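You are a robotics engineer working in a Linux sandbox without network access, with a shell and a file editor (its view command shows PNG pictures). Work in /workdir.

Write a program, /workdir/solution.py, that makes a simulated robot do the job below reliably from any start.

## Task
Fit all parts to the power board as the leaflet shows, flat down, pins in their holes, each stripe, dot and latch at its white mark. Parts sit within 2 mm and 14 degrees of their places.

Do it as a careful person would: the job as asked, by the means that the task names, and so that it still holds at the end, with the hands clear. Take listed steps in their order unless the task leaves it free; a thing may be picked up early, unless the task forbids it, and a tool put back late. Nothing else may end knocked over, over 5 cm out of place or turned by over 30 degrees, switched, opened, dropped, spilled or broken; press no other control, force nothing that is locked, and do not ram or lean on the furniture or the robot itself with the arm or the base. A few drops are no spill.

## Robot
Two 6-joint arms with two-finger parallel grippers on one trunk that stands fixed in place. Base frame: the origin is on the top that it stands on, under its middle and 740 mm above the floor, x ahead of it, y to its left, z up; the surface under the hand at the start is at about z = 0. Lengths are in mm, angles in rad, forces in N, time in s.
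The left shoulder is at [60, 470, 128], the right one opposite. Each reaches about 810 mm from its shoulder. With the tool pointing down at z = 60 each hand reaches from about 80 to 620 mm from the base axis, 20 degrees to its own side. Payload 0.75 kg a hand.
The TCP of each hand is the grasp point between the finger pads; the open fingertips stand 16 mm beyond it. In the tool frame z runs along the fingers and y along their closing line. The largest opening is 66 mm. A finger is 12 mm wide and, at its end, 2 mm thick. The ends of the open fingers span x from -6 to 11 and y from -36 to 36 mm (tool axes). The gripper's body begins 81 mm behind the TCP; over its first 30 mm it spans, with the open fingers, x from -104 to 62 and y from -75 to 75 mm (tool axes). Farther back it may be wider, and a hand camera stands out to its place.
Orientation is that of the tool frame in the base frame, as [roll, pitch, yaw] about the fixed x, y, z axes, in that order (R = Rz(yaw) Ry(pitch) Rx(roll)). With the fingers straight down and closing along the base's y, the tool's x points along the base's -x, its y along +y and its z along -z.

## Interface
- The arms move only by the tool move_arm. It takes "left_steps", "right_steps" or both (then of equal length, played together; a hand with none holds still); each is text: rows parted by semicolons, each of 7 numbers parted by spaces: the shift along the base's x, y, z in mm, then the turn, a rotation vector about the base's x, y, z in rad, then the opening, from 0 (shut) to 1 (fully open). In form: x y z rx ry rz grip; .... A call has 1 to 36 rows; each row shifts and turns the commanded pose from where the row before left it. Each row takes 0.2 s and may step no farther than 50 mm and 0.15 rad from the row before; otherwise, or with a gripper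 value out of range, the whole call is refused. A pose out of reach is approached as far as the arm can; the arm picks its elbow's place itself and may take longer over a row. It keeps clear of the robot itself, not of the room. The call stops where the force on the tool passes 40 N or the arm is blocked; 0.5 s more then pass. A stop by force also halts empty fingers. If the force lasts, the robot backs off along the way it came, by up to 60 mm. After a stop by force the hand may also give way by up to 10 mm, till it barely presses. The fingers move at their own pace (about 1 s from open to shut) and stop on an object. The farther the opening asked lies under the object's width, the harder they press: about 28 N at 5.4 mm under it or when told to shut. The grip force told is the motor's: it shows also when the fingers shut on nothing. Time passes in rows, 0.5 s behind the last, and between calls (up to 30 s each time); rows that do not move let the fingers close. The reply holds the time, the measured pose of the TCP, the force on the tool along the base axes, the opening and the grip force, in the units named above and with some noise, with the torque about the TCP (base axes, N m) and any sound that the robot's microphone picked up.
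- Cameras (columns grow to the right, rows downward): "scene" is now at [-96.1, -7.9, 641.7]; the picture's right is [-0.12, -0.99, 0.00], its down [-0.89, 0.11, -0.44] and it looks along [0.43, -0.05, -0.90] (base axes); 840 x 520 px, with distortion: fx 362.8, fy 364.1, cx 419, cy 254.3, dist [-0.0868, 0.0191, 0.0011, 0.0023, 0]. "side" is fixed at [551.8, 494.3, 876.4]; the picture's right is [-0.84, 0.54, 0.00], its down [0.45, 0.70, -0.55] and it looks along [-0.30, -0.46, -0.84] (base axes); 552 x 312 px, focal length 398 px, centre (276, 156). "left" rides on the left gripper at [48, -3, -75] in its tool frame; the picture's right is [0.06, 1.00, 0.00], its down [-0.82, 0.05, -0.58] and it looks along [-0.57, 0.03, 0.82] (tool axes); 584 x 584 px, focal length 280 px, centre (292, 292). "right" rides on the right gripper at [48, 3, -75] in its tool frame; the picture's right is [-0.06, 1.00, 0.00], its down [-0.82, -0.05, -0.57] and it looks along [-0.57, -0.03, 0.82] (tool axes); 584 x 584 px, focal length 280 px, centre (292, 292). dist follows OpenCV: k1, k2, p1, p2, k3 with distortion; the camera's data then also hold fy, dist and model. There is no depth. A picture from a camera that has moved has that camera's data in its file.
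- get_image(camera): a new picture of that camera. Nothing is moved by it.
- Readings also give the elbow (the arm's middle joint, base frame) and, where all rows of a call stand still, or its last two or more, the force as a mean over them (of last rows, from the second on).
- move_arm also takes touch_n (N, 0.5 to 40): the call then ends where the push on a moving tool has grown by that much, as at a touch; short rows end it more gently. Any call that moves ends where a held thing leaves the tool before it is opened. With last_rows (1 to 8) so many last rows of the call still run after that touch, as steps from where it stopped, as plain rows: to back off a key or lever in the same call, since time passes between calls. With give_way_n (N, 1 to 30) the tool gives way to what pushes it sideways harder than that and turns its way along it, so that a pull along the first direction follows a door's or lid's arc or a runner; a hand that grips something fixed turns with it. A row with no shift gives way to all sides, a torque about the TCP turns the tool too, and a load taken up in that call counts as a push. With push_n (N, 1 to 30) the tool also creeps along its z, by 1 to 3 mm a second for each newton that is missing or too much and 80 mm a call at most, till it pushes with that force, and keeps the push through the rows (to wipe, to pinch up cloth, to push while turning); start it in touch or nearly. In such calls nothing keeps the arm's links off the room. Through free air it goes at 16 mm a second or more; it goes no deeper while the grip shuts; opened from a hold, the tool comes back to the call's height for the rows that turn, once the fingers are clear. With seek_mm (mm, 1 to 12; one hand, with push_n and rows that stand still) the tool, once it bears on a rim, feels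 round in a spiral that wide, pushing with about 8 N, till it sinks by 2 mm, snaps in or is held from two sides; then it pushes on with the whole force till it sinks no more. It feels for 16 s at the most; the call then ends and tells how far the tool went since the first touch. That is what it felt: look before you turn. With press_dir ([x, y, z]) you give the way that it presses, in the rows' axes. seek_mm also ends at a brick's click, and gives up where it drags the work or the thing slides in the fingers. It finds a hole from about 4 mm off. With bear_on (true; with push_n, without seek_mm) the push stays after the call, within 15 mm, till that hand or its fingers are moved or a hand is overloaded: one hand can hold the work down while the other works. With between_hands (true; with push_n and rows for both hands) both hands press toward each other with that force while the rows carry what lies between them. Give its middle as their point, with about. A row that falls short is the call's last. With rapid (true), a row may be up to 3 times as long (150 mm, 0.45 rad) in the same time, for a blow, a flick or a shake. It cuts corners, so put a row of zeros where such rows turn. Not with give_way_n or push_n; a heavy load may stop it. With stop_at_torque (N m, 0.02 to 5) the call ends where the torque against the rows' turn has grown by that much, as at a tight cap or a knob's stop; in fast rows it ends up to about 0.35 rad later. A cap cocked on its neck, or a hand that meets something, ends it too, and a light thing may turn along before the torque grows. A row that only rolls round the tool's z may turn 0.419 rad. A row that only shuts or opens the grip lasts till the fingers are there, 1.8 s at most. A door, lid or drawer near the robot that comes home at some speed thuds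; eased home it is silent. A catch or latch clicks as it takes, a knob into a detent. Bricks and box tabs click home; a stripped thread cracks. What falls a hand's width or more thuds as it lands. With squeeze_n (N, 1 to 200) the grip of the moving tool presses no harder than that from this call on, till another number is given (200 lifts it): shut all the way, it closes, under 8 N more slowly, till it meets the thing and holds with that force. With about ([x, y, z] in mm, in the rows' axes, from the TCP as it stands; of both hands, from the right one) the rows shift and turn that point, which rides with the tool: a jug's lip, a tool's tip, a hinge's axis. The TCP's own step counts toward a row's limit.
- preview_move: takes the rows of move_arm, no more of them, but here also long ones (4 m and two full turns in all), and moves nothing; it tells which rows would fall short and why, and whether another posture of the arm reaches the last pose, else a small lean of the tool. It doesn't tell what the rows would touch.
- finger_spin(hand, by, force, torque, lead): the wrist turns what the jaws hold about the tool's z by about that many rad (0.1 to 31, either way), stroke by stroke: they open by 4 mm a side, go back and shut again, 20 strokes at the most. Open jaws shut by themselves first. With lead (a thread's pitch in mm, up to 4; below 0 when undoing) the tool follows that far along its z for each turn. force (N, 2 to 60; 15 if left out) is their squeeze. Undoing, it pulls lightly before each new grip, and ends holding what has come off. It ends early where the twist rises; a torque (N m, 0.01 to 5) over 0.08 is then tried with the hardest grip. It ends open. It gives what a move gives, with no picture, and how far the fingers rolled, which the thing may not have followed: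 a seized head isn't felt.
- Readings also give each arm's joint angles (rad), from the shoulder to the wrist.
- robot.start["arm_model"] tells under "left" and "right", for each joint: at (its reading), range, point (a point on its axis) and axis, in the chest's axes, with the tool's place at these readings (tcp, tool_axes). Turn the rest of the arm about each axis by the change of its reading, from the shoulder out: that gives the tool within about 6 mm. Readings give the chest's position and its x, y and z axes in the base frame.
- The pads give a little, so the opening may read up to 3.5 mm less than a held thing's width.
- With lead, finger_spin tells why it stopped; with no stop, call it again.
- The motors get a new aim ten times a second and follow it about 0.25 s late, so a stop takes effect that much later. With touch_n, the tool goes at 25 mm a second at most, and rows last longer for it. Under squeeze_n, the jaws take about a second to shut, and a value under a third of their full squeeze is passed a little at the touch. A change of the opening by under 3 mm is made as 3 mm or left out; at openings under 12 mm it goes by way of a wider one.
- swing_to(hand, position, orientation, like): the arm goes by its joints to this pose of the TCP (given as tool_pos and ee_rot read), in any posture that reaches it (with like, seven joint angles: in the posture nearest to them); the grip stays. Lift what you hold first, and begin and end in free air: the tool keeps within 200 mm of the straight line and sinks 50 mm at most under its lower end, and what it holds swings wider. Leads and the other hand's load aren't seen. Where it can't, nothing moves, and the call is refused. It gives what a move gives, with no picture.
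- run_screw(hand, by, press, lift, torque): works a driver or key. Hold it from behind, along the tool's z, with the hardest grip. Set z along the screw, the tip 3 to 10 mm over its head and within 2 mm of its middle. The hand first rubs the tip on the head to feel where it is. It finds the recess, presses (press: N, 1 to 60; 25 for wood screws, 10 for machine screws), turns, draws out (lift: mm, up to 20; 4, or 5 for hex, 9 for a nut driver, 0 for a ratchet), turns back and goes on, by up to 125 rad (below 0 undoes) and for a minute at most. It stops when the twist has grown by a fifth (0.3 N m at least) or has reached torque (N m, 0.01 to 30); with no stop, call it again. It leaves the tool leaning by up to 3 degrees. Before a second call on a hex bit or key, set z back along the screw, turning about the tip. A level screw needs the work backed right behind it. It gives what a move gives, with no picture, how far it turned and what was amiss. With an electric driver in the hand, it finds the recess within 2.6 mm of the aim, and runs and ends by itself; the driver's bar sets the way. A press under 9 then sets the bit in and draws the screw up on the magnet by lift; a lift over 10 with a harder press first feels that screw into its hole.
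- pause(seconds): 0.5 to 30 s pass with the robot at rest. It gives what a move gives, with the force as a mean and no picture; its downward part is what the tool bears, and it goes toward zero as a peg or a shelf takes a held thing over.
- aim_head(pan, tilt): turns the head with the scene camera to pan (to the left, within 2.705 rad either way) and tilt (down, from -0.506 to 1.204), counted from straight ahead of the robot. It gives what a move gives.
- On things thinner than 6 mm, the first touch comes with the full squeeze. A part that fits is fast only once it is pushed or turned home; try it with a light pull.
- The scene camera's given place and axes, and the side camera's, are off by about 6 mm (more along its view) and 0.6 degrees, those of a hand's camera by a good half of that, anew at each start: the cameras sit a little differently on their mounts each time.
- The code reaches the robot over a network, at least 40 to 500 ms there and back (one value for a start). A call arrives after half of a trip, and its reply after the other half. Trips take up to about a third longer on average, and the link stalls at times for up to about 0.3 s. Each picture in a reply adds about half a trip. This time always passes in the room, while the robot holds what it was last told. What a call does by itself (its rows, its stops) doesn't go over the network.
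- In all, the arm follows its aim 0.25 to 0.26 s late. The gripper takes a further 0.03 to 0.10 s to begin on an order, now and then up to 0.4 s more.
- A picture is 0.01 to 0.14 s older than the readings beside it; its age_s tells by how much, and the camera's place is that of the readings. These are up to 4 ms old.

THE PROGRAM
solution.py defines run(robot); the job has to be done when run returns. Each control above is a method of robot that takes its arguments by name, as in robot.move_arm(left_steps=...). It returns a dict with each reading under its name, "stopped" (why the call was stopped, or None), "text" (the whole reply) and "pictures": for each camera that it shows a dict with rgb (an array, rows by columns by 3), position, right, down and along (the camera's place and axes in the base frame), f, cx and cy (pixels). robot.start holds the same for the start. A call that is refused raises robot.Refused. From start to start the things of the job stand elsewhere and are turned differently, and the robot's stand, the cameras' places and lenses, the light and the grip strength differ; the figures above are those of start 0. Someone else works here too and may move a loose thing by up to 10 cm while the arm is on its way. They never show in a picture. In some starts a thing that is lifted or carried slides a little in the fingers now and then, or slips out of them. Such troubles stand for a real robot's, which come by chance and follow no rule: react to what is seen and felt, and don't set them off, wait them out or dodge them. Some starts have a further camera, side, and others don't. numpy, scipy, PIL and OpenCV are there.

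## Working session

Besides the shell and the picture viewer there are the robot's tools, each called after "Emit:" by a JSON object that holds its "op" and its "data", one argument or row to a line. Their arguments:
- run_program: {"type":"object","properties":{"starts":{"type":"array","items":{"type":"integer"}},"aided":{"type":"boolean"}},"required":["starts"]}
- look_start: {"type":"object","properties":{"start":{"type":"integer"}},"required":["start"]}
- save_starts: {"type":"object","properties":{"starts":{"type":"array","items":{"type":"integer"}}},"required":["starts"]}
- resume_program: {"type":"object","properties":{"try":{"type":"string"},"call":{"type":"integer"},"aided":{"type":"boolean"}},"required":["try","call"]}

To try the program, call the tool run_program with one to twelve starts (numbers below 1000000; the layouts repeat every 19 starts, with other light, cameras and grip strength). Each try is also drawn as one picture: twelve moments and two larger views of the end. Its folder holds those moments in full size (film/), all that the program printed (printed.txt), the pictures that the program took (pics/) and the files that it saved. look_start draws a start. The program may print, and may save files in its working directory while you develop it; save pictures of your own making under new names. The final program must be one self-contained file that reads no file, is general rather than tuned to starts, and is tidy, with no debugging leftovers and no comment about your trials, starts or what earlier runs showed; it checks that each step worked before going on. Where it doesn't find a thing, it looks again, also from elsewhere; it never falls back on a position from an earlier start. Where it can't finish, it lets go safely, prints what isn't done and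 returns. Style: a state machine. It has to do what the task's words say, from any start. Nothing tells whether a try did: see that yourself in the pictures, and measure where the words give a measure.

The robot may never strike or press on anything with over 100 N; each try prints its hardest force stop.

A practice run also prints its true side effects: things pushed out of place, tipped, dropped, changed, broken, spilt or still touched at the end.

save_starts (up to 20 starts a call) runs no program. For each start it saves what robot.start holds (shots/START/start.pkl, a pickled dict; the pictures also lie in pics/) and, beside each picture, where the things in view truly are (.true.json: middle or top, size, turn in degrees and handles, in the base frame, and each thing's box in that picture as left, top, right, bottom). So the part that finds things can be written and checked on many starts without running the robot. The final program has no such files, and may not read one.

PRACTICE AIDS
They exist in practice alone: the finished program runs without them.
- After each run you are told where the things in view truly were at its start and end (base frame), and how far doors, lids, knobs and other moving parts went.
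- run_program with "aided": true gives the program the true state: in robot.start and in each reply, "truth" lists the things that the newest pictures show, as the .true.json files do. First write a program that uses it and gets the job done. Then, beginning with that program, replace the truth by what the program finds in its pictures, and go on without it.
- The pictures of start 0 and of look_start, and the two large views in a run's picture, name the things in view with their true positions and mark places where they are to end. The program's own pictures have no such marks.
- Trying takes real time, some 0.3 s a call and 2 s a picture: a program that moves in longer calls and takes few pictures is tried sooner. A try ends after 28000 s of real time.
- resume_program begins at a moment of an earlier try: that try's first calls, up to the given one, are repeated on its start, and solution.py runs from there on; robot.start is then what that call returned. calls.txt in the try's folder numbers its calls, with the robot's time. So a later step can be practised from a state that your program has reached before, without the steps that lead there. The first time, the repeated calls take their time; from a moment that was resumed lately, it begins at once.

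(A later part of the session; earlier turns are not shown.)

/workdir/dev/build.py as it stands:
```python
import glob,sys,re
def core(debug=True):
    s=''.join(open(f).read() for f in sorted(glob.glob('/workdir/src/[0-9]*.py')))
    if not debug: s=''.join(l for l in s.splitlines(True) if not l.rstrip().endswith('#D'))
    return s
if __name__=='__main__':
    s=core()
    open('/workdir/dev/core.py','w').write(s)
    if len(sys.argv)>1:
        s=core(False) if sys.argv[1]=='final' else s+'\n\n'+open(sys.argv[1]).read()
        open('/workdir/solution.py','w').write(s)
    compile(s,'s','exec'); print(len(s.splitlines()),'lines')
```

```bash
cd /workdir; cat src/30_parts.py; cat src/55_survey.py
```

```text
# ---------------------------------------------------------------- the parts' shapes

PIN_LENGTH = 4.0


@dataclass
class Solid:
    """A convex solid between two rings of corners, with the colours of its sides and ends."""
    low: np.ndarray
    high: np.ndarray
    sides: list
    ends: tuple
    smooth: bool = False

    def faces(self):
        """Corners, outward normal and colour of each side, then of the two ends."""
        middle = (self.low + self.high).mean(0) / 2
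        rings = [np.array([self.low[k - 1], self.low[k], self.high[k], self.high[k - 1]])
                 for k in range(len(self.low))] + [self.low, self.high]
        for ring, colour in zip(rings, [*self.sides, *self.ends]):
            normal = unit(np.cross(ring[1] - ring[0], ring[2] - ring[1]))
            yield ring, normal * np.sign(normal @ (ring[0] - middle)), colour


def prism(outline, low, high, colour, axis=2, ends=None, smooth=False):
    rings = [np.insert(np.array(outline, float), axis, level, axis=1) for level in (low, high)]
    sides = [colour] * len(outline) if isinstance(colour, str) else colour
    return Solid(*rings, sides, ends or (sides[0], sides[0]), smooth)


def box(x0, x1, y0, y1, z0, z1, colour):
    return prism(corners_of(x0, y0, x1, y1), z0, z1, colour)


def drum(centre, radius, low, high, colour, axis=2, ends=None, count=24):
    angles = (np.arange(count) + 0.5) * 2 * np.pi / count
    outline = np.add(centre, radius * (1 + 3 / count ** 2) * np.c_[np.cos(angles), np.sin(angles)])
    return prism(outline, low, high, colour, axis, ends, smooth=True)


class Blocker:
    """Tells where rays meet a set of solids."""

    def __init__(self, solids):
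        faces = [list(solid.faces()) for solid in solids]
        self.normals = np.array([n for group in faces for _, n, _ in group], np.float32)
        self.levels = np.array([n @ ring[0] for group in faces for ring, n, _ in group], np.float32)
        self.firsts = np.cumsum([0] + [len(group) for group in faces[:-1]])

    def entries(self, origins, directions):
        """How far along each ray it enters a solid first; infinite where it meets none."""
        room = self.levels - origins.astype(np.float32) @ self.normals.T
        rate = directions.astype(np.float32) @ self.normals.T + np.float32(1e-9)
        reach = room / rate
        enter = np.maximum.reduceat(np.where(rate < 0, reach, 0), self.firsts, axis=1).clip(0)
        leave = np.minimum.reduceat(np.where(rate > 0, reach, np.inf), self.firsts, axis=1)
        return np.where(enter < leave, enter, np.inf).min(1)

    def inside(self, points, skin=0.0):
        """For each point and solid, whether the point lies in the solid."""
        return np.maximum.reduceat(points @ self.normals.T - self.levels, self.firsts, axis=1) < skin


def spread_directions(count):
    k = np.arange(count) + 0.5
    z, angle = 1 - 2 * k / count, k * 2.399963
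    return np.c_[np.sqrt(1 - z * z) * np.cos(angle), np.sqrt(1 - z * z) * np.sin(angle), z]


def even_pick(weights, count):
    total = np.cumsum(weights)
    return np.searchsorted(total, (np.arange(count) * 0.618034 + 0.3) % 1 * total[-1])


class Shape:
    """A kind of part, with its pins down from z = 0, as samples of its faces, edges and pins."""
    DIRECTIONS = spread_directions(150)

    def __init__(self, kind, solids, half, is_round=False, two_way=False, mark=(0, 0, 0, 0),
                 sides=(EX, -EX, EY, -EY), poor=1.7, sleeve=()):
        self.kind, self.round, self.two_way, self.mark = kind, is_round, two_way, mark
        self.sides, self.poor = sides, poor  # that it lies well on; the quality under which a fit is doubted
        self.sleeve = sleeve  # a capacitor's colour and that of its stripe
        self.low, self.high = np.array(half[0], float), np.array(half[1], float)
        self.middle, self.size = (self.low + self.high) / 2, self.high - self.low
        self.radius = norm(self.size) / 2 + 1
        self.blank = is_round and two_way  # nothing but its pins tells its turn about its axis
        self.stands = np.ptp(PINS[kind], axis=0).min() >= 10  # on its own pins
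        self.blocker = Blocker(solids)
        self.pins = np.array([(x, y, z) for x, y in PINS[kind] for z in (-1.0, -1.8, -2.6, -3.2)])
        tips = [(x, y, -PIN_LENGTH) for x, y in PINS[kind]]
        self.hull = np.vstack([ring for solid in solids for ring in (solid.low, solid.high)] + [tips])
        self.hull = self.hull[ConvexHull(self.hull).vertices]
        self.bulk = Blocker(solids + [box(x - 0.6, x + 0.6, y - 0.6, y + 0.6, -PIN_LENGTH, 0, 'metal')
                                      for x, y in PINS[kind]])
        self.sample_faces(solids, max(1.0, self.radius / 16))
        self.sample_edges(solids, max(1.0, self.radius / 16))
        self.few = even_pick(self.areas, 200)
        self.sketches = [np.array(column) for column in zip(*map(self.sketch, self.DIRECTIONS))]

    def sample_faces(self, solids, pitch):
        samples = []
        for ring, normal, colour in (face for solid in solids for face in solid.faces()):
            u = unit(ring[1] - ring[0])
            axes = np.array([u, np.cross(normal, u)])
            flat = ((ring - ring[0]) @ axes.T).astype(np.float32)
            low, span = flat.min(0), np.ptp(flat, axis=0)
            if span.min() < 0.3:
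                continue
            counts = np.maximum(1, np.round(span / pitch)).astype(int)
            for cell in np.ndindex(*counts):
                at = low + (np.array(cell) + 0.5) * span / counts
                if len(ring) == 4 or cv2.pointPolygonTest(flat, tuple(at), False) > 0:
                    samples.append((ring[0] + at @ axes, normal, np.prod(span / counts), colour))
        dots, normals, areas, colours = (np.array(column) for column in zip(*samples))
        free = ~self.blocker.inside(dots + 0.05 * normals).any(1)
        self.dots, self.normals, self.areas = dots[free], normals[free], areas[free]
        self.areas *= np.where(colours[free] == 'white', self.stress(self.dots), 1)
        self.colours, self.paint = np.unique(colours[free], return_inverse=True)

    def sample_edges(self, solids, pitch):
        samples = []
        for number, solid in enumerate(solids):
            faces, count = list(solid.faces()), len(solid.low)
            thin = norm(solid.high[0] - solid.low[0]) < 0.3
            for k in range(count):
                lines = [(solid.high[k - 1], solid.high[k], faces[k], faces[-1], False)]
                if not thin:
                    after = faces[(k + 1) % count]
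                    lines += [(solid.low[k - 1], solid.low[k], faces[k], faces[-2], False),
                              (solid.low[k], solid.high[k], faces[k], after,
                               solid.smooth and faces[k][2] == after[2])]
                for a, b, one, other, soft in lines:
                    steps = max(1, round(norm(b - a) / pitch))
                    samples += [(a + (b - a) * (t + 0.5) / steps, (b - a) / steps, one[1], other[1], soft,
                                 one[2] != other[2] or thin, number) for t in range(steps)]
        *columns, owner = (np.array(column) for column in zip(*samples))
        colours = np.array([solid.sides[0] for solid in solids])
        met = self.blocker.inside(columns[0], 0.02) & (owner[:, None] != np.arange(len(solids)))
        seam = (met & (colours[owner, None] == colours)).any(1) & ~columns[5]
        self.edges, self.along, self.one, self.other, self.soft, self.painted = (c[~seam] for c in columns)

    def stress(self, points):
        """A weight that favours the small mark which tells the part's way round."""
        return 1 + 2.0 * (np.linalg.norm(points - self.mark[:3], axis=1) < self.mark[3])

    def seen(self, points, normals, eye):
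        """How squarely each point faces the eye; 0 where it is hidden."""
        toward = eye - points
        toward /= np.linalg.norm(toward, axis=1, keepdims=True)
        facing = (toward * normals).sum(1).clip(0)
        front = facing > 0
        facing[front] *= np.isinf(self.blocker.entries(points[front] + 0.15 * normals[front], toward[front]))
        return facing

    def lines(self, eye):
        """The edge and pin samples that show from the eye: places, directions, weights, which are pins."""
        toward = eye - self.edges
        toward /= np.linalg.norm(toward, axis=1, keepdims=True)
        a, b = (toward * self.one).sum(1) > 0, (toward * self.other).sum(1) > 0
        index = np.flatnonzero((a != b) | (a & ~self.soft))
        lifted = self.edges + 0.12 * (a[:, None] * self.one + b[:, None] * self.other) + 0.2 * toward
        index = index[np.isinf(self.blocker.entries(lifted[index], toward[index]))]
        pins = self.pins[np.isinf(self.blocker.entries(self.pins, eye - self.pins))]
        weight = np.r_[(np.where((a != b) | self.painted, 1, 0.4) * self.stress(self.edges))[index],
                       np.full(len(pins), 3.0)]
        return (np.vstack([self.edges[index], pins]), np.vstack([self.along[index], np.tile(EZ, (len(pins), 1))]),
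                weight, np.arange(len(weight)) >= len(index))

    def sketch(self, direction):
        """A few samples that stand for the part's look from a direction."""
        normals, eye = self.normals[self.few], 1e4 * direction
        free = (self.seen(self.dots[self.few], normals, eye) > 0) | (normals @ direction <= 0)
        points, along, weight, _ = self.lines(eye)
        weight = weight * np.linalg.norm(np.cross(along, direction), axis=1)
        some = even_pick(weight, 80)
        return (free, points[some].T.astype(np.float32), along[some].T.astype(np.float32),
                weight.sum() / len(some))

    def look_alikes(self):
        """Turns about its middle that leave its outline much the same."""
        if self.round:
            turns = [rx(flip) @ rz(spin) for flip in (0, np.pi) for spin in np.arange(12) * np.pi / 6]
        else:
            turns = [R for R in np.round(Rotation.create_group('O').as_matrix())
                     if np.abs(np.abs(R) @ self.size / self.size - 1).max() < 0.45]
        return [pose(R, self.middle - R @ self.middle) for R in turns]


def connector(kind, length, colour):
    x = length / 2
    solids = [box(0.05 - x, x - 0.05, -4.95, 4.95, 0.5, 12.9, colour), box(-2.9, 2.9, 4.95, 7, 6.3, 12.5, colour),
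              box(1.25 - x, x - 1.25, -3.75, 3.75, 12.9, 13, 'dark ' + colour)]
    return Shape(kind, solids, ((-x, -5, 0), (x, 5, 13.5)), mark=(0, 7, 9.4, 3.6), sides=[-EY], poor=2.5)


def capacitor(kind, radius, height, colour, stripe):
    sleeve = [stripe if abs(k - 12) <= 2 else colour for k in range(24)]
    body = drum((0, 0), radius - 0.2, 0.6, height - 0.6, sleeve, ends=('black', colour))
    rim = body.high[9:15, :2]
    solids = [body, drum((0, 0), 0.72 * radius, height - 0.15, height, 'metal'),
              prism([*rim, 0.74 * rim[-1], 0.74 * rim[0]], height - 0.6, height - 0.5, stripe)]
    return Shape(kind, solids, ((-radius, -radius, 0), (radius, radius, height)), is_round=True,
                 sleeve=(colour, stripe))


def transformer(kind, size, colour):
    x, y, z = size[0] / 2, size[1] / 2, size[2]
    half = [(0.65 * x, 4.8), (0.65 * x, z - 1.8), (0.65 * x - 1.4, z - 0.4)]
    dot = (-0.33 * x, -0.445 * y)
    solids = [box(-0.84 * x, 0.84 * x, 0.1 - y, y - 0.1, 0, 3.2, 'black'),
              prism(half + [(-a, b) for a, b in half[::-1]], 2.6 - y, y - 2.6, colour, axis=1),
              box(0.1 - x, x - 0.1, -0.41 * y, 0.41 * y, 3.2, 0.83 * z, 'ferrite'),
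              box(-x, x, -0.29 * y, 0.29 * y, 3.2, 0.83 * z + 0.1, colour),
              drum(dot, 1.95, z - 0.3, z - 0.2, 'white', count=10)]
    solids += [box(-0.84 * x, 0.84 * x, level - 0.85, level + 0.85, 3.2, 0.67 * z, 'black')
               for level in (0.95 - y, y - 0.95)]
    return Shape(kind, solids, ((-x, -y, 0), (x, y, z)), mark=(*dot, z, 2.3), sides=[EY, -EY], poor=2.2)


@functools.cache
def shapes():
    choke = [box(-10.9, 10.9, -8.4, 8.4, 0, 3.4, 'black'), box(-10.9, 10.9, -1.9, 1.9, 19.4, 21.6, 'ferrite')]
    choke += [box(x - 0.55, x + 0.55, -8.2, 8.2, 3.4, 20, 'black') for x in (-8.5, 0, 8.5)]
    choke += [box(x - 0.9, x + 0.9, -1.9, 1.9, 3.4, 19.4, 'ferrite') for x in (-10, 10)]
    choke += [drum((0, 12), 7.35, x, x + 7.4, 'copper', axis=0, count=12) for x in (-7.95, 0.55)]
    sink = [box(-17, 17, -3.5, -0.2, 0, 32.3, 'aluminium'), box(-7.7, 7.7, -8.3, -3.5, 3.3, 24, 'black'),
            drum((0, 19), 2.8, -8.3, -9.6, 'metal', axis=1, count=10)]
    sink += [box(x - 0.8, x + 0.8, -0.2, 8.6, 0, 32.3, 'aluminium') for x in np.linspace(-16.2, 16.2, 7)]
    relay = [box(-9.3, 9.3, -7.8, 7.8, 0.2, 15.8, 'blue'), box(-9.1, -5.8, -6.3, 6.3, 15.8, 15.9, 'white')]
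    kinds = [
        connector('mains connector', 16, 'cream'),
        connector('output connector', 26, 'green'),
        connector('backlight connector', 20, 'red'),
        Shape('drum choke', [drum((0, 0), 6.1, 0.3, 15.8, 'black')], ((-6.5, -6.5, 0), (6.5, 6.5, 16)),
              is_round=True, two_way=True, poor=1.2),
        Shape('relay', relay, ((-9.5, -8, 0), (9.5, 8, 16)), poor=2.0),
        Shape('line choke', choke, ((-11, -8.5, 0), (11, 8.5, 22)), two_way=True, sides=[EY, -EY], poor=2.4),
        Shape('film capacitor', [box(-12.9, 12.9, -5.4, 5.4, 0.2, 19.6, 'yellow')],
              ((-13, -5.5, 0), (13, 5.5, 20)), two_way=True, sides=[EY, -EY]),
        transformer('large transformer', (32, 30, 26), 'amber'),
        transformer('small transformer', (20, 20, 18), 'teal'),
        capacitor('small capacitor', 6.5, 21, 'leaf', 'gold'),
        capacitor('bulk capacitor', 12.5, 35.9, 'brown', 'grey'),
        Shape('heat sink', sink, ((-17, -3.5, 0), (17, 8.5, 32.3)), sides=[EY], poor=1.1),
    ]
    return {shape.kind: shape for shape in kinds}


# ---------------------------------------------------------------- finding the station and the parts

def balance(views, board):
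    """The gains that give the board its usual brown in one camera's views."""
    points = carry(board, np.transpose(grid(np.arange(-110, 111, 7), np.arange(-65, 66, 7), [0])))
    colours = []
    for view in views:
        pixels = view.project(points)
        x, y = pixels[view.holds(pixels)].round().astype(int).T
        colours.append(view.rgb[y, x][~finger_mask(view, 3)[y, x]])
    return BOARD_BROWN / np.median(np.vstack(colours), axis=0)


def mosaic(views, plane, half, step, measure):
    """A measure of the colours on a plane, averaged over the views by how well they show it."""
    total, weights = 0.0, 1e-3
    for view in views:
        flat, valid = view.flatten(view.rgb, plane, half, step)
        hidden, _ = view.flatten(finger_mask(view, 6).astype(np.uint8), plane, half, step)
        ray = view.pose[:3, 3] - plane[:3, 3]
        weight = (valid & (hidden == 0)) * (250 * ray[2] / (ray @ ray)) ** 4
        total, weights = total + weight * measure(flat), weights + weight
    return (total / weights).astype(np.float32)


def find_station(views, step, angles):
    """The pose at which the two foams cover most of the pink in the views, and the share that is pink."""
    plane, half, pink = pose(p=(330, 0, FOAM_Z)), np.array([300, 460]), 0.0
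    is_pink = likelihood('foam') > sum(likelihood(colour) for colour in ('table', 'mat', 'paper', 'board', 'cloth'))
    for view in views:
        votes = np.where(is_pink[tone_bins(view.rgb * view.gain)], 1, -1) * ~finger_mask(view, 3)
        flat, valid = view.flatten(votes.astype(np.float32), plane, half, step)
        pink = pink + flat * valid
    pink, best = pink.clip(-1, 1), (-np.inf, None)
    middle, size, apart = half / step, 2 * np.round(np.array(FOAM_HALF) / step).astype(int) + 1, round(FOAM_Y / step)
    for angle in angles:
        turned = cv2.warpAffine(pink, cv2.getRotationMatrix2D(middle, math.degrees(angle), 1), pink.shape[::-1])
        cover = cv2.blur(turned, size, borderType=cv2.BORDER_CONSTANT)
        _, score, _, at = cv2.minMaxLoc(cover[2 * apart:] + cover[:-2 * apart])
        if score > best[0]:
            shift = (np.add(at, (0, apart)) - middle) * step - (FOAM_X, 0)
            best = score, plane @ pose(rz(angle)) @ pose(p=(*shift, -FOAM_Z))
    return best[1], best[0] / 4 + 0.5


# The slits that the left and the right foam have for pins, each by its middle and its extent.
SLITS = {
    1: [(-85, 54, 0, 8), (0, 54, 22.5, 0), (85, 56.5, 26, 0), (85, 49.5, 11, 0), (-85, 0, 22.5, 0), (-5, 0, 0, 13),
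        (5, 0, 0, 13), (85, 0, 0, 10), (-83, -49, 10, 0), (-7, -54, 0, 10), (7, -54, 0, 10), (73, -54, 0, 20),
        (97, -54, 0, 15)],
    -1: [(-85, 54, 0, 6), (0, 54, 0, 5), (87.5, 54, 0, 26), (80.5, 54, 0, 11), (-85, 0, 5, 0), (0, 0, 5, 0),
         (-85, -54, 0, 12), (0, -54, 0, 5), (85, -54, 0, 18)],
}


def find_slits(views, station, side):
    """The slits of one foam, laid over the dark lines in the views, as blocks with their x along them."""
    plane, step = station @ pose(p=(FOAM_X, side * FOAM_Y, FOAM_Z)), 0.5
    dark = mosaic(views, plane, FOAM_HALF, step, lambda flat: (1 - flat / (cv2.medianBlur(flat, 21) + 1.0))[..., 0].clip(0))
    dark = cv2.GaussianBlur(dark, (0, 0), 1.5)
    points = np.array([(x + t * dx, y + t * dy, 0) for x, y, dx, dy in SLITS[side] for t in np.linspace(-0.5, 0.5, 7)])
    best = pose()
    for reach in (8, 1.5, 0.4):
        x, y, angle = grid(*[np.linspace(-reach, reach, 17)] * 3)
        trials = best @ pose(rz(angle / 300), np.c_[x, y, 0 * x])
        pixels = ((carry(trials, points)[..., :2] + FOAM_HALF) / step).astype(np.float32)
        best = trials[cv2.remap(dark, pixels, None, cv2.INTER_CUBIC).sum(1).argmax()]
    note('slits', best[:2, 3], '%.2f' % np.degrees(yaw_of(best)), '%.2f' % cv2.remap(dark, pixels, None, cv2.INTER_CUBIC).mean(1).max()) #D
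    return [Block(plane @ best @ pose(rz(math.atan2(dy, dx)), (x, y, 0)), ((dx + dy) / 2 + 1.2, 1.2, 4))
            for x, y, dx, dy in SLITS[side]]


@functools.cache
def likelihood_of(shape):
    """How often a kind of part shows each tone."""
    shares = np.bincount(shape.paint, shape.areas) / shape.areas.sum()
    return sum(share * likelihood(colour) for share, colour in zip(shares, shape.colours))


# The kinds in the order in which they are sought, the large and the striking first; the last four look alike.
KINDS = ['large transformer', 'relay', 'backlight connector', 'small transformer', 'bulk capacitor', 'line choke',
         'heat sink', 'film capacitor', 'output connector', 'mains connector', 'drum choke', 'small capacitor']
ALIKE = KINDS[-4:]


def identify(views, shape, centre, slack, floor, rng, guesses=(), rivals=True):
    """The part that lies near centre: of this kind, unless one that looks alike fits better."""
    best = locate(views, shape, centre, slack, floor, rng, guesses)
    if rivals and shape.kind in ALIKE and best.quality > 1:
        for rival in [shapes()[kind] for kind in ALIKE if kind != shape.kind]:
            fit = locate(views, rival, carry(best.pose, shape.middle), 3, floor, rng)
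            if fit.score > best.score:
                shape, best = rival, fit
    return Part(shape, best.pose, best.quality)


def views_of(views, point, radius, count=4):
    """The views that show this point best, each from another side."""
    ranked, rim = [], point + radius * np.r_[np.eye(3), -np.eye(3)]
    for view in views:
        pixels, ray = view.project(rim), view.pose[:3, 3] - point
        if view.holds(pixels).all() and ray[2] > 0.45 * norm(ray):
            x, y = pixels.astype(int).T
            if finger_mask(view, 3)[y, x].sum() < 2:
                ranked.append((norm(ray), view))
    chosen = []
    while ranked and len(chosen) < count:
        sides = np.array([unit(view.pose[:3, 3] - point) for view in chosen] + [-EZ])
        costs = [distance * (1 + (sides @ unit(view.pose[:3, 3] - point)).max().clip(0) ** 8)
                 for distance, view in ranked]
        chosen.append(ranked.pop(int(np.argmin(costs)))[1])
    return chosen


class Chart:
    """The tones that some views show just above the floors of the work area."""
    STEP, HEIGHT = 2.0, 6.0

    def __init__(self, room, views):
        self.room, self.views = room, views
        x, y = np.meshgrid(np.arange(-32, 580, self.STEP), np.arange(-540, 500, self.STEP))
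        self.points = np.stack([x, y, 0 * x], -1)
        self.points[..., 2] = room.floor_at(self.points) + self.HEIGHT
        self.free = np.min([block.distance(self.points) for block in room.fixtures()], axis=0) > 1
        self.layers = []
        for view in views:
            pixels = view.project(self.points).astype(np.float32)
            open_ = cv2.remap((~finger_mask(view, 4)).astype(np.uint8), pixels, None, cv2.INTER_NEAREST)
            rays = view.pose[:3, 3] - self.points
            weight = open_ * self.free * ((rays[..., 2] / lengths(rays) - 0.45).clip(0) * 300 / lengths(rays))
            rgb = cv2.remap(cv2.GaussianBlur(view.rgb, (0, 0), 0.6), pixels, None, cv2.INTER_LINEAR) * view.gain
            seen = rgb[weight > 0]
            other = 0.6 * tone_shares(seen) + 0.2 * tone_shares(seen[::3, None] * [[0.8], [0.62]]) + 0.2 * backdrop()
            self.layers.append((tone_bins(seen), other + 4e-6, weight > 0, weight[weight > 0].astype(np.float32)))

    def spots(self, shape, known):
        """The places outside the known blocks that look most like this kind of part, the best first."""
        votes, weights = np.zeros(self.free.shape, np.float32), np.full(self.free.shape, 0.1, np.float32)
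        for bins, other, where, weight in self.layers:
            votes[where] += weight * (np.log((likelihood_of(shape)[bins] + 2e-6) / other[bins]).clip(-2, 4) + 2)
            weights[where] += weight
        votes *= clearance(known, self.points[..., None, :]) > 3
        votes = cv2.GaussianBlur(votes / weights, (0, 0), 0.3 * shape.radius / self.STEP)
        reach = round((shape.radius + 10) / self.STEP)
        ring = cv2.circle(np.zeros((2 * reach + 1,) * 2, np.uint8), (reach, reach), reach, 1)
        votes -= 0.3 * cv2.dilate(votes, ring)
        peaks = (votes == cv2.dilate(votes, np.ones((11, 11), np.uint8))) & (votes > 0.3)
        return self.points[peaks][np.argsort(-votes[peaks])]

    def find(self, shape, count, known, rng):
        """As many as count parts of this kind outside the known blocks, and others that were met on the way."""
        found = []
        for rank, spot in enumerate(self.spots(shape, known)[:count + 7]):
            views, centre = views_of(self.views, spot, shape.radius), spot + (np.median(shape.size) / 2 - self.HEIGHT) * EZ
            least = 3.1 if rank < count + 2 else 2.2
            if views and sum(part.shape is shape and part.quality > least for part in found) < count:
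                part = identify(views, shape, centre, 8, self.room.floor_round(spot), rng)
                if (part.quality > max(part.shape.poor - 0.7, 1 if part.shape is shape else 2)
                        and views_of(views, part.middle, shape.radius / 2) and clearance(known, part.middle[None]) > 2):
                    found.append(part)
        kept = []
        for part in sorted(found, key=lambda part: -part.quality):
            if all(norm(part.middle - other.middle) > shape.radius for other in kept):
                kept.append(part)
        return [part for part in kept if part.shape is shape][:count] + [p for p in kept if p.shape is not shape]
```

```bash
cd /workdir; sed -n 276,296p src/70_job.py; echo ....; cat dev/cases.py; cat tmp/sp1.py; cat tmp/sp2.py; cat tmp/sp3.py; cat dev/go.sh; cat dev/harness.py 2>/dev/null | head -120; ls dev
```

```text
        if step.cost == np.inf:
            raise Setback('no way to grip it')
        self.use(step.arm)
        arm, floor = self.arm, self.room.floor_round(part.middle)
        planned = moved(part.pose @ step.grip, -part.middle)
        note('plan', arm.name, 'cost %.1f' % step.cost, 'final' if step.final else 'rest %.0f' % step.end[2, 2], 'open %.1f' % step.opening, #D
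             'closing', step.grip[:3, 1], 'tilt %.0f' % np.degrees(np.arccos(-(part.pose @ step.grip)[2, 2]))) #D

        def goal(height):
            return moved(planned, part.middle + height * way_out(planned))

        def sight():
            fit = follow([arm.look()], shape, part.pose, RESTING, floor=floor)
            note(' sight q %.1f' % fit.quality, gap(fit.pose, part.pose) * [1, 1, 1, 57, 57, 57], fit=(shape.kind, fit.pose, 1)) #D
            if fit.quality > shape.poor - 0.7:
                part.pose = fit.pose
            return fit.quality

        def make_sure():
            if sight() < max(-1.5, shape.poor - 1 - 0.7 * self.setbacks[self.place]):
                self.room.failures.append(goal(0))
....
"""cases(runs, tag): (run, n, kind, T, views, floor) for recorded fits."""
from rv import *
def cases(pattern,tag,kinds=None):
  for run in sorted(glob.glob('/workdir/runs/'+pattern)):
    run=os.path.basename(run)
    if not os.path.exists(f'/workdir/runs/{run}/rec.pkl'): continue
    R,V=loadrun(run); ns=sorted(V)
    for r in R:
      if r[0]=='fit' and r[2].startswith(tag) and (not kinds or r[3][0] in kinds):
        kind,T,k=r[3]; yield run,r[1],kind,T,[V[n] for n in ns if n<=r[1]][-k:]
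from cases import *
import pickle
out=[]
K=['small capacitor','bulk capacitor','drum choke']
for tag in('examined','CHECK',' hold'):
  last=None
  for run,n,kind,T,views in itertools.chain(cases('025_*',tag,K),cases('022_*',tag,K)):
    held=tag==' hold'
    if held:
        key=(run,kind); skip=last and last[0]==key and n-last[1]<5; cnt=last[2]+1 if skip else 0; last=(key,n,cnt)
        if cnt not in(0,2): continue
    s=shapes()[kind]; floor=-10 if held else T[2,3] if T[2,2]>.9 and T[2,3]>12 else carry(T,s.middle)[2]-s.size[0]/2-1
    T=follow(views,s,T,(.5,.5,.5,.03,.03,.03),floor=floor,held=held).pose
    P=[Patch(v,s,carry(T,s.middle),4,floor,held) for v in views]
    out.append((tag,run,n,kind,T,floor,np.array([p.pin_scores(T) for p in P]),np.array([p.stripe_scores(T) if s.sleeve else 0*SPINS for p in P]),[v.n for v in views]))
    for v in views: v.__dict__.pop('rgb',0)
pickle.dump(out,open('/workdir/tmp/sp1.pkl','wb')); print(len(out))
from cases import *
out=pickle.load(open('/workdir/tmp/sp1.pkl','rb')); deg=lambda s,m=360:(int(np.argmax(s))*3+m//2)%m-m//2
for tag in('CHECK','examined'):
 for kind in('small capacitor','bulk capacitor'):
  c=[o for o in out if o[0]==tag and o[3]==kind and o[4][2,2]>.9]
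  if tag=='CHECK':
    L=[]
    for o in c:
        T=o[4]@pose(rz(SPINS[o[7].sum(0).argmax()])); R,V=None,None; L.append('%d(%.1f)'%(round(np.degrees(yaw_of(T)))%180-90 if kind[0]=='s' else (round(np.degrees(yaw_of(T)))+90)%180-90,o[7].sum(0).max()))
    print(tag,kind,*L)
  else: print(tag,kind,*['%d(%.1f)'%(deg(o[7].sum(0)),o[7].sum(0).max()) for o in c])
from cases import *
out=pickle.load(open('/workdir/tmp/sp1.pkl','rb')); deg=lambda s,m=360:(int(np.argmax(s))*3+m//2)%m-m//2
tag=sys.argv[1]; ims=[]; cache={}
for o in out:
    _,run,n,kind,T,floor,pins,stripe,ns=o
    if o[0]!=tag or tag=='examined' and T[2,2]>.9: continue
    sc=pins.sum(0)+stripe.sum(0); d=deg(sc,180 if kind[0]=='d' else 360)
    if tag==' hold' and np.ptp(pins)<1.5 and abs(d)<15: continue
    if abs((d+90)%180-90)<int(sys.argv[2]): continue
    if run not in cache: cache={run:loadrun(run)[1]}
    v=cache[run][ns[int(np.ptp(pins,axis=1).argmax())]]; T2=T@pose(rz(np.radians(d))); mid=carry(T,(0,0,1)); S0=150
    c=v.project(mid); half=(shapes()[kind].size[0]/2+4)*v.f/((mid-v.pose[:3,3])@v.pose[:3,2]); S=S0/(2*half)
    M=np.array([[-S,0,S0/2+S*c[0]],[0,-S,S0/2+S*c[1]]]); im=cv2.warpAffine(v.rgb[:,:,::-1],M,(S0,S0),flags=cv2.INTER_CUBIC); im=(255*(im/255.)**.65).astype(np.uint8)
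    for TT,col in((T,(0,0,255)),(T2,(255,255,0))):
      for p in v.project(carry(TT,np.c_[PINS[kind],[-4.8,-4.8]]))@M[:,:2].T+M[:,2]: cv2.circle(im,tuple(p.astype(int)),2,col,-1)
    cv2.putText(im,f'{run[-2:]}:{n} {d}',(2,11),0,.4,(0,255,255)); cv2.putText(im,'%.1f/%.1f'%(sc.max()-sc[0],pins.sum(0).max()),(2,145),0,.4,(0,255,255)); ims.append(im)
print(len(ims)); mont(ims[:72],'/workdir/tmp/a.png',12,False)
#!/bin/bash
# go.sh LIMIT REAL [RUN CALL]
cd /workdir/dev; rm -f /workdir/STOP; (cat harness.py; echo "LIMIT=$1; REAL=$2; RESUME=('$3',${4:-0})"; cat ${5:-/dev/null}) > /workdir/tmp/h.py; python3 build.py /workdir/tmp/h.py
import pickle, time, os, glob, traceback
np.set_printoptions(precision=1,suppress=True,linewidth=190)
class Spy:
    def __init__(s,robot): s.r=robot; s.start=robot.start; s.Refused=robot.Refused; s.n=0; s.t=robot.start['time_s']
    def __getattr__(s,name):
        def f(**k):
            s.n+=1; out=getattr(s.r,name)(**k); s.truth=out.get('truth') or getattr(s,'truth0',None); s.truth0=s.truth; s.t=out.get('time_s',s.t)
            if REC and 'left_tool_pos' in out: pickle.dump(('call',s.n,name,k,{a:b for a,b in out.items() if a not in('pictures','text','truth')}),REC)
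            if out.get('stopped') or 'out of reach' in out.get('text',''): note('STOP',str(out.get('stopped'))[:150],'REACH' if 'out of reach' in out['text'] else '')
            return out
        return f
MAXSET=8; SEEN=[]; SPY=None; OUT=None; REC=None; T0=time.time(); STOP_AFTER=int(os.environ.get('STOP_AFTER',99))
def dump(job):
    ix=lambda L,x: None if x not in L else L.index(x)
    return dict(arms=[{k:v for k,v in a.__dict__.items() if k not in('robot','reply')} for a in job.arms],slits=[(b.pose,b.half) for b in job.room.slits],failures=job.room.failures,station=job.room.station,board=job.room.board,
        parts=[dict(p.__dict__,shape=p.shape.kind,place=ix(PLACES,p.place)) for p in job.room.parts],arm=ix(job.arms,job.arm),place=ix(PLACES,job.place),part=ix(job.room.parts,job.part),
        hold=job.hold,step=job.step and dict(job.step.__dict__,arm=job.arms.index(job.step.arm)),bench=job.room.bench,extra={k:getattr(job,k) for k in('origin','misses','dropped','shaken','reviews')},sheet=job.print.sheets[0.5] if not any(SEEN) else None,keys=job.print.keys)
def load(job,d):
    at=lambda L,i: None if i is None else L[i]
    for a,v in zip(job.arms,d['arms']): a.__dict__.update(v)
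    job.room=Room(d['station'],d['board']); job.room.parts=[Part(**dict(p,shape=shapes()[p['shape']],place=at(PLACES,p['place']))) for p in d['parts']]
    job.room.slits=[Block(*b) for b in d['slits']]; job.room.failures=d['failures']
    job.arm,job.place,job.part,job.hold=at(job.arms,d['arm']),at(PLACES,d['place']),at(job.room.parts,d['part']),d['hold']
    job.room.bench=d.get('bench',d['station']); job.__dict__.update(d['extra'] or {})
    job.step=d['step'] and Step(**dict(d['step'],arm=job.arms[d['step']['arm']]))
def note(*a,view=None,arm=None,fit=None,state=None,job=None):
    if SPY is None: return
    if view is not None: pickle.dump(('view',SPY.n,arm,{k:v for k,v in view.__dict__.items() if k!='rgb'}),REC)
    if fit is not None: pickle.dump(('fit',SPY.n,a[0],fit),REC)
    if state is not None:
        a=('==',state.__name__,job.place.label if job.place else '','t=%.0f cpu=%.0f real=%.0f'%(SPY.t,time.process_time(),time.time()-T0))
        if job.room and job.room.parts: pickle.dump(('state',SPY.n,SPY.t,state.__name__,dump(job)),REC); SEEN.append(1)
        if state.__name__=='choose' and sum(bool(p.place) for p in job.room.parts)>=LIMIT: raise SystemExit
        if job.setbacks[job.place]>=MAXSET or time.time()-T0>REAL or os.path.exists('/workdir/STOP'): raise SystemExit
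    if a: print(SPY.n,*[np.array(x) if isinstance(x,list) and x and isinstance(x[0],float) else x for x in a],file=OUT,flush=True)
    REC.flush()
def records(run):
    f=open(f'/workdir/runs/{run}/rec.pkl','rb')
    while True:
        try: yield pickle.load(f)
        except EOFError: return
def run(robot):
    global SPY,OUT,REC
    SPY=Spy(robot); OUT=open('out.txt','w'); REC=open('rec.pkl','wb'); job=Job(SPY)
    if robot.start['time_s']>0:
        r=[r for r in records(RESUME[0]) if r[0]=='state' and r[1]==RESUME[1]][-1]; load(job,r[4]); SPY.n=r[1]; f=next(q for q in records(RESUME[0]) if q[0]=='state')[4]
        if f.get('sheet') is not None: job.print.sheets[0.5],job.print.keys,job.print.letters=f['sheet'],f['keys'],[]
        job.prepare=getattr(job,r[3])
    try: job.run()
    except SystemExit: pass
    except Exception: note('CRASH',traceback.format_exc()); print(traceback.format_exc()[-600:])
    print('fitted',sum(bool(p.place) for p in job.room.parts),'setbacks',sum(job.setbacks.values()),'cpu %.0f'%time.process_time(),'rss %.0f'%(__import__('resource').getrusage(0).ru_maxrss/1024))
__pycache__
build.py
cases.py
core.py
data.py
drv.py
e1.py
e5.py
ed.py
go.sh
harness.py
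hv.py
kin.py
lg.sh
plot.py
rv.py
sb.sh
x1.py
x2.py
x3.py
x4.py
x5.py
x6.py
xcommon.py
```

```bash
cd /workdir/dev; export PYTHONPATH=.:$PYTHONPATH; python3 build.py; python3 ../tmp/sp3.py ' hold' 15 | tail -20; nproc; free -g | head -2
```

```text
2480 lines
77
2
               total        used        free      shared  buff/cache   available
Mem:               3           0           3           0           0           3
```

View /workdir/tmp/a.png

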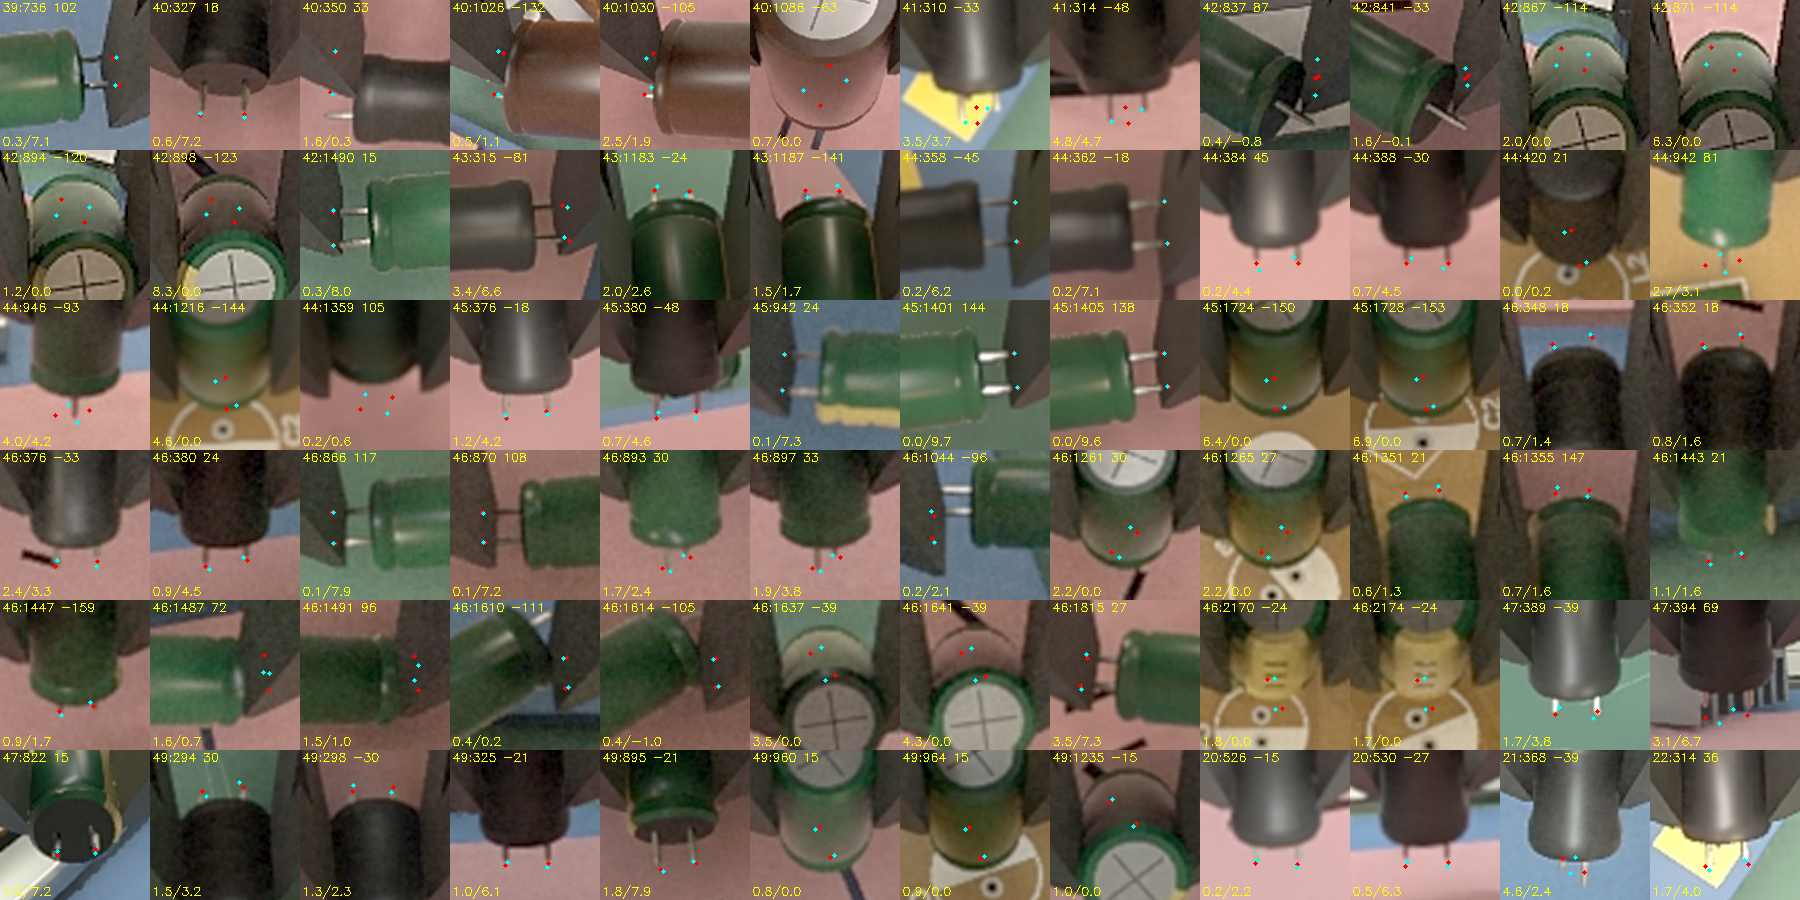

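```bash
cd /workdir; cat src/10_geometry.py | sed -n 95,175p; grep -n "PINS\b" src/20_board.py | head; sed -n 1,60p src/20_board.py; cat dev/rv.py | head -60; cat tmp/p1.py tmp/q4.py
```

```text
UPPER_ARM, FOREARM, HAND = np.array([59.55, 0, 300.0]), 300.0, 199.7
DOWN = np.diag([-1.0, 1.0, -1.0])


def shoulder(side):
    return np.array([60.0, 470.0 * side, 128.0])


def links(side, q):
    """The tool's pose, the elbow and the wrist at the joint angles q."""
    upper = rz(-side * q[..., 0]) @ ry(q[..., 1])
    fore = upper @ ry(q[..., 2])
    elbow = shoulder(side) + upper @ UPPER_ARM
    wrist = elbow + fore[..., 2] * FOREARM
    R = fore @ rz(-side * q[..., 3]) @ ry(q[..., 4]) @ rz(-side * q[..., 5])
    return pose(R, wrist + R[..., 2] * HAND), elbow, wrist


def forward(side, q):
    return links(side, q)[0]


def inverse(side, T):
    """The joint angles that give the tool pose T; they hold a NaN where it is too far."""
    w = T[..., :3, 3] - T[..., :3, 2] * HAND - shoulder(side)
    upper, crook = norm(UPPER_ARM), math.atan2(UPPER_ARM[0], UPPER_ARM[2])
    cosine = (lengths(w) ** 2 - upper ** 2 - FOREARM ** 2) / (2 * upper * FOREARM)
    waist, bend = np.arctan2(w[..., 1], w[..., 0]), np.arccos(np.where(abs(cosine) > 1, np.nan, cosine))
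    lean = (np.arctan2(lengths(w[..., :2]), w[..., 2]) - crook
            - np.arctan2(FOREARM * np.sin(bend), upper + FOREARM * cosine))
    M = ry(-lean - bend - crook) @ rz(-waist) @ T[..., :3, :3]
    return np.stack([-side * waist, lean, bend + crook, -side * np.arctan2(M[..., 1, 2], M[..., 0, 2]),
                     np.arccos(M[..., 2, 2].clip(-1, 1)), -side * np.arctan2(M[..., 2, 1], -M[..., 2, 0])], -1)


def camera_mount(side):
    """The hand camera's pose in the tool frame, by the drawing."""
    return pose(rz(math.radians(90 - 3.42 * side)) @ rx(math.radians(-35.11)), (48, -2.9 * side, -75))


# ---------------------------------------------------------------- pictures

class View:
    """A picture without distortion, and the pose of its camera."""

    def __init__(self, picture):
        self.rgb = np.ascontiguousarray(picture['rgb'])
        self.f, self.centre = picture['f'], np.array([picture['cx'], picture['cy']]) - 0.5
        if picture.get('dist') is not None:
            K = np.array([[self.f, 0, self.centre[0]], [0, self.f, self.centre[1]], [0, 0, 1]])
            raw = K.copy()
            raw[1, 1] = picture['fy']
            self.rgb = cv2.undistort(self.rgb, raw, np.asarray(picture['dist'], float), None, K)
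        axes = np.array([picture['right'], picture['down'], picture['along']]).T
        self.told = pose(Rotation.from_matrix(axes).as_matrix(), picture['position'])
        self.pose, self.gain, self.tool, self.opening = self.told, np.ones(3), None, 0.0
        self.size = np.array(self.rgb.shape[1::-1])

    def project(self, points, camera=None):
        camera = self.pose if camera is None else camera
        local = (points - camera[:3, 3]) @ camera[:3, :3]
        return local[..., :2] / np.maximum(local[..., 2:], 1.0) * self.f + self.centre

    def rays(self, pixels):
        flat = (np.asarray(pixels, float) - self.centre) / self.f
        return np.concatenate([flat, np.ones_like(flat[..., :1])], -1) @ self.pose[:3, :3].T

    def ground(self, pixels, z):
        """Where these pixels lie if they are at the height z."""
        rays = self.rays(pixels)
        return self.pose[:3, 3] + rays * (z - self.pose[2, 3]) / np.minimum(rays[..., 2:], -1e-3)

    def holds(self, pixels, margin=2):
        return ((pixels >= margin) & (pixels <= self.size - 1 - margin)).all(-1)

    def flatten(self, image, plane, half, step):
        """The image as seen square onto a plane (rows along its y), and where it is valid."""
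        u, v = (np.arange(-round(h / step), round(h / step) + 1) * step for h in half)
        points = plane[:3, 3] + u[None, :, None] * plane[:3, 0] + v[:, None, None] * plane[:3, 1]
        pixels = self.project(points).astype(np.float32)
        return cv2.remap(image, pixels, None, cv2.INTER_LINEAR), self.holds(pixels)
47:PINS = {
95:            T, kind, spots = place.pose, place.kind, list(PINS[place.kind])
111:            for pin in PINS[kind]:


# ---------------------------------------------------------------- the board

BOARD_Z = 24.0
BOARD_HALF = np.array([120.0, 75.0])


@dataclass(frozen=True)
class Place:
    """A footprint: the part's kind, its middle on the board and its turn in degrees."""
    label: str
    kind: str
    at: tuple
    angle: float = 0.0

    @property
    def pose(self):
        return pose(rz(math.radians(self.angle)), (*self.at, 0))


PLACES = [
    Place('CN1', 'mains connector', (-100, -52)),
    Place('CN2', 'output connector', (103, 32), -90),
    Place('CN3', 'backlight connector', (103, -32), -90),
    Place('L2', 'drum choke', (26, -50)),
    Place('K1', 'relay', (-60, 6)),
    Place('L1', 'line choke', (-99, 40)),
    Place('CX1', 'film capacitor', (-99, -8)),
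    Place('CX2', 'film capacitor', (-60, 52)),
    Place('T1', 'large transformer', (26, -2)),
    Place('T2', 'small transformer', (-58, -46)),
    Place('C2', 'small capacitor', (69, 51)),
    Place('C3', 'small capacitor', (69, 17)),
    Place('C4', 'small capacitor', (69, -17), 180),
    Place('C5', 'small capacitor', (69, -51), 180),
    Place('C1', 'bulk capacitor', (-16, 40), 90),
    Place('D1', 'heat sink', (28, 52)),
    Place('Q1', 'heat sink', (-16, -16)),
]


def row_of(count, pitch, y=0.0):
    return [((k - (count - 1) / 2) * pitch, y) for k in range(count)]


PINS = {
    'mains connector': row_of(2, 8),
    'output connector': row_of(4, 6),
    'backlight connector': row_of(3, 6),
    'drum choke': row_of(2, 6),
    'relay': [(-3, 5), (7, 5), (-7, 0), (7, -5)],
    'line choke': row_of(2, 13, 5) + row_of(2, 13, -5),
    'film capacitor': row_of(2, 22.5),
    'large transformer': row_of(4, 5, 12) + row_of(2, 20, -12),
    'small transformer': row_of(3, 5, 7) + row_of(2, 10, -7),
    'small capacitor': row_of(2, 5),
    'bulk capacitor': row_of(2, 10),
    'heat sink': row_of(2, 26, 1) + row_of(3, 5.45, -6),
}
"""Helpers to look at a run: views by call number, overlays of fits."""
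from data import *
def records(run):
    f=open(f'/workdir/runs/{run}/rec.pkl','rb')
    while True:
        try: yield pickle.load(f)
        except Exception: return
def loadrun(run):
    R=list(records(run)); files=sorted([f for f in glob.glob(f'/workdir/runs/{run}/pics/*.png') if f.endswith(('left.png','right.png'))],key=lambda f:int(os.path.basename(f).split('_')[0]))
    files=[f for f in files if int(os.path.basename(f).split('_')[0])>0]
    vs=[r for r in R if r[0]=='view']; files=files[len(files)-len(vs):] if len(files)>len(vs) else files
    V={}
    for r,f in zip(vs,files):
        v=Lazy(); v.__dict__.update(r[3]); v.file=f; v.name=r[2]; v.n=r[1]; V[r[1]]=v
    return R,V
class Lazy(View):
    def __init__(s): pass
    def rgb(s): return np.ascontiguousarray(cv2.imread(s.file)[:,:,::-1])
def full(v,scale=1):
    im=np.ascontiguousarray(cv2.resize(v.rgb[::-1,::-1,::-1],None,fx=scale,fy=scale,interpolation=cv2.INTER_AREA if scale<1 else cv2.INTER_CUBIC)); cv2.putText(im,str(v.n),(3,14),0,.5,(0,255,255)); return im
def state_at(R,n):
    return [r for r in R if r[0]=='state' and r[1]<=n][-1]
def job_at(run,R,n):
    """A Job loaded from the last state record at or before call n."""
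    ns={}; ns.update(globals()); exec(open('/workdir/dev/harness.py').read().split('def note')[0].split('SPY=None')[1].split('\n',1)[1],ns)
    s=run.split('start')[1]; st=pickle.load(open('/workdir/shots/0/start.pkl','rb'))
    job=Job(Fake(st)); r=state_at(R,n); ns['load'](job,r[4]); return job
if __name__=='__main__':
    # rv.py RUN full n n n | rv.py RUN fit n n n (all views of the fit)
    R,V=loadrun(sys.argv[1]); mode=sys.argv[2]; ns=[int(x) for x in sys.argv[3:]]; ims=[]
    if mode in('full','half'):
        ims=[full(V[max(k for k in V if k<=n)],1 if mode=='full' else .6) for n in ns]; cols=3 if mode=='full' else 4
    else:
        for r in R:
            if r[0]=='fit' and r[1] in ns:
                kind,T,k=r[3]
                for v in [V[n] for n in sorted(V) if n<=r[1]][-k:]:
                    ims+=[overlay(v,shapes()[kind],T,230,shapes()[kind].radius+9,text=f'{v.n} {r[2][:14]}',lines=l) for l in ((0,1) if mode=='fit' else (1,))]
        cols=6
    mont(ims,'/workdir/tmp/a.png',min(cols,len(ims)),False)
from data import *
SH=shapes(); rng=np.random.default_rng(0)
for s in sorted(RUNS)[int(sys.argv[1])::2]:
    room,V,arms=loadroom(s); t=time.process_time(); line=''; n=0; worst=0
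    room.parts=[Part(SH[k],T,q,named=True) for k,T,q in pickle.load(open(f'/workdir/tmp/parts{s}.pkl','rb'))]
    room.slits=[Block(*b) for b in pickle.load(open(f'/workdir/tmp/slits{s}.pkl','rb'))]
    for p in room.parts:
        d=(carry(p.pose,p.shape.hull)[:,2]-room.floor_at(p.middle)).min()
        if d<0 and abs(p.pose[2,2])<0.4: p.pose=moved(p.pose,(0,0,min(-d,2.5)))
    for place in PLACES:
        c=[p for p in room.parts if p.shape.kind==place.kind and not p.place]
        if not c: continue
        goal=room.board@place.pose; part=min(c,key=lambda p:norm(p.middle-goal[:3,3])); w=''; tilt=np.degrees(np.arccos(part.pose[2,2])); at=part.middle
        part.spun=place.kind!='drum choke' or tilt>45
        for k in range(6):
            part.read=part.pose[2,2]>0.8; t1=time.process_time()
            st=plan(room,arms,part,place,rng); worst=max(worst,time.process_time()-t1)
            if k==0: cost=st.cost; g=st.grip
            if st.cost==np.inf: w+='FAIL'; break
            w+=st.arm.name[0]; part.pose=st.end; n+=1; part.spun|=st.end[2,2]<0.7
            if st.final: w+='%d'%round(np.degrees(np.arccos(-st.grip[2,2]))); break
        line+=f' {w}'
        if 'FAIL' in w or cost>15: print('   ',s,place.label,w,'%.1f'%cost,'tilt %.0f'%tilt,at.round(),abs(g[:3,1]).round(1))
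        part.pose=goal; part.place=place
    print(s,n,'%.0fs/%.1f'%(time.process_time()-t,worst),line,flush=True)
from rv import *
run='022_start37'; R,V=loadrun(run); job=job_at(run,R,202); part=job.part; T0=part.pose.copy(); m0=part.middle.copy()
for p in ((30,-200),(15,-213),(-7,-200),(-25,-200),(0,-120),(20,-100),(0,-280),(-20,-300),(40,-330)):
    out=[]
    for yaw in np.arange(6)*np.pi/6:
        part.pose=pose(p=(*p,m0[2]))@pose(rz(yaw))@pose(p=-m0)@T0
        s=plan(job.room,job.arms,part,job.place,job.rng); out.append('%.0f'%s.cost)
    print(p,out,flush=True)
```

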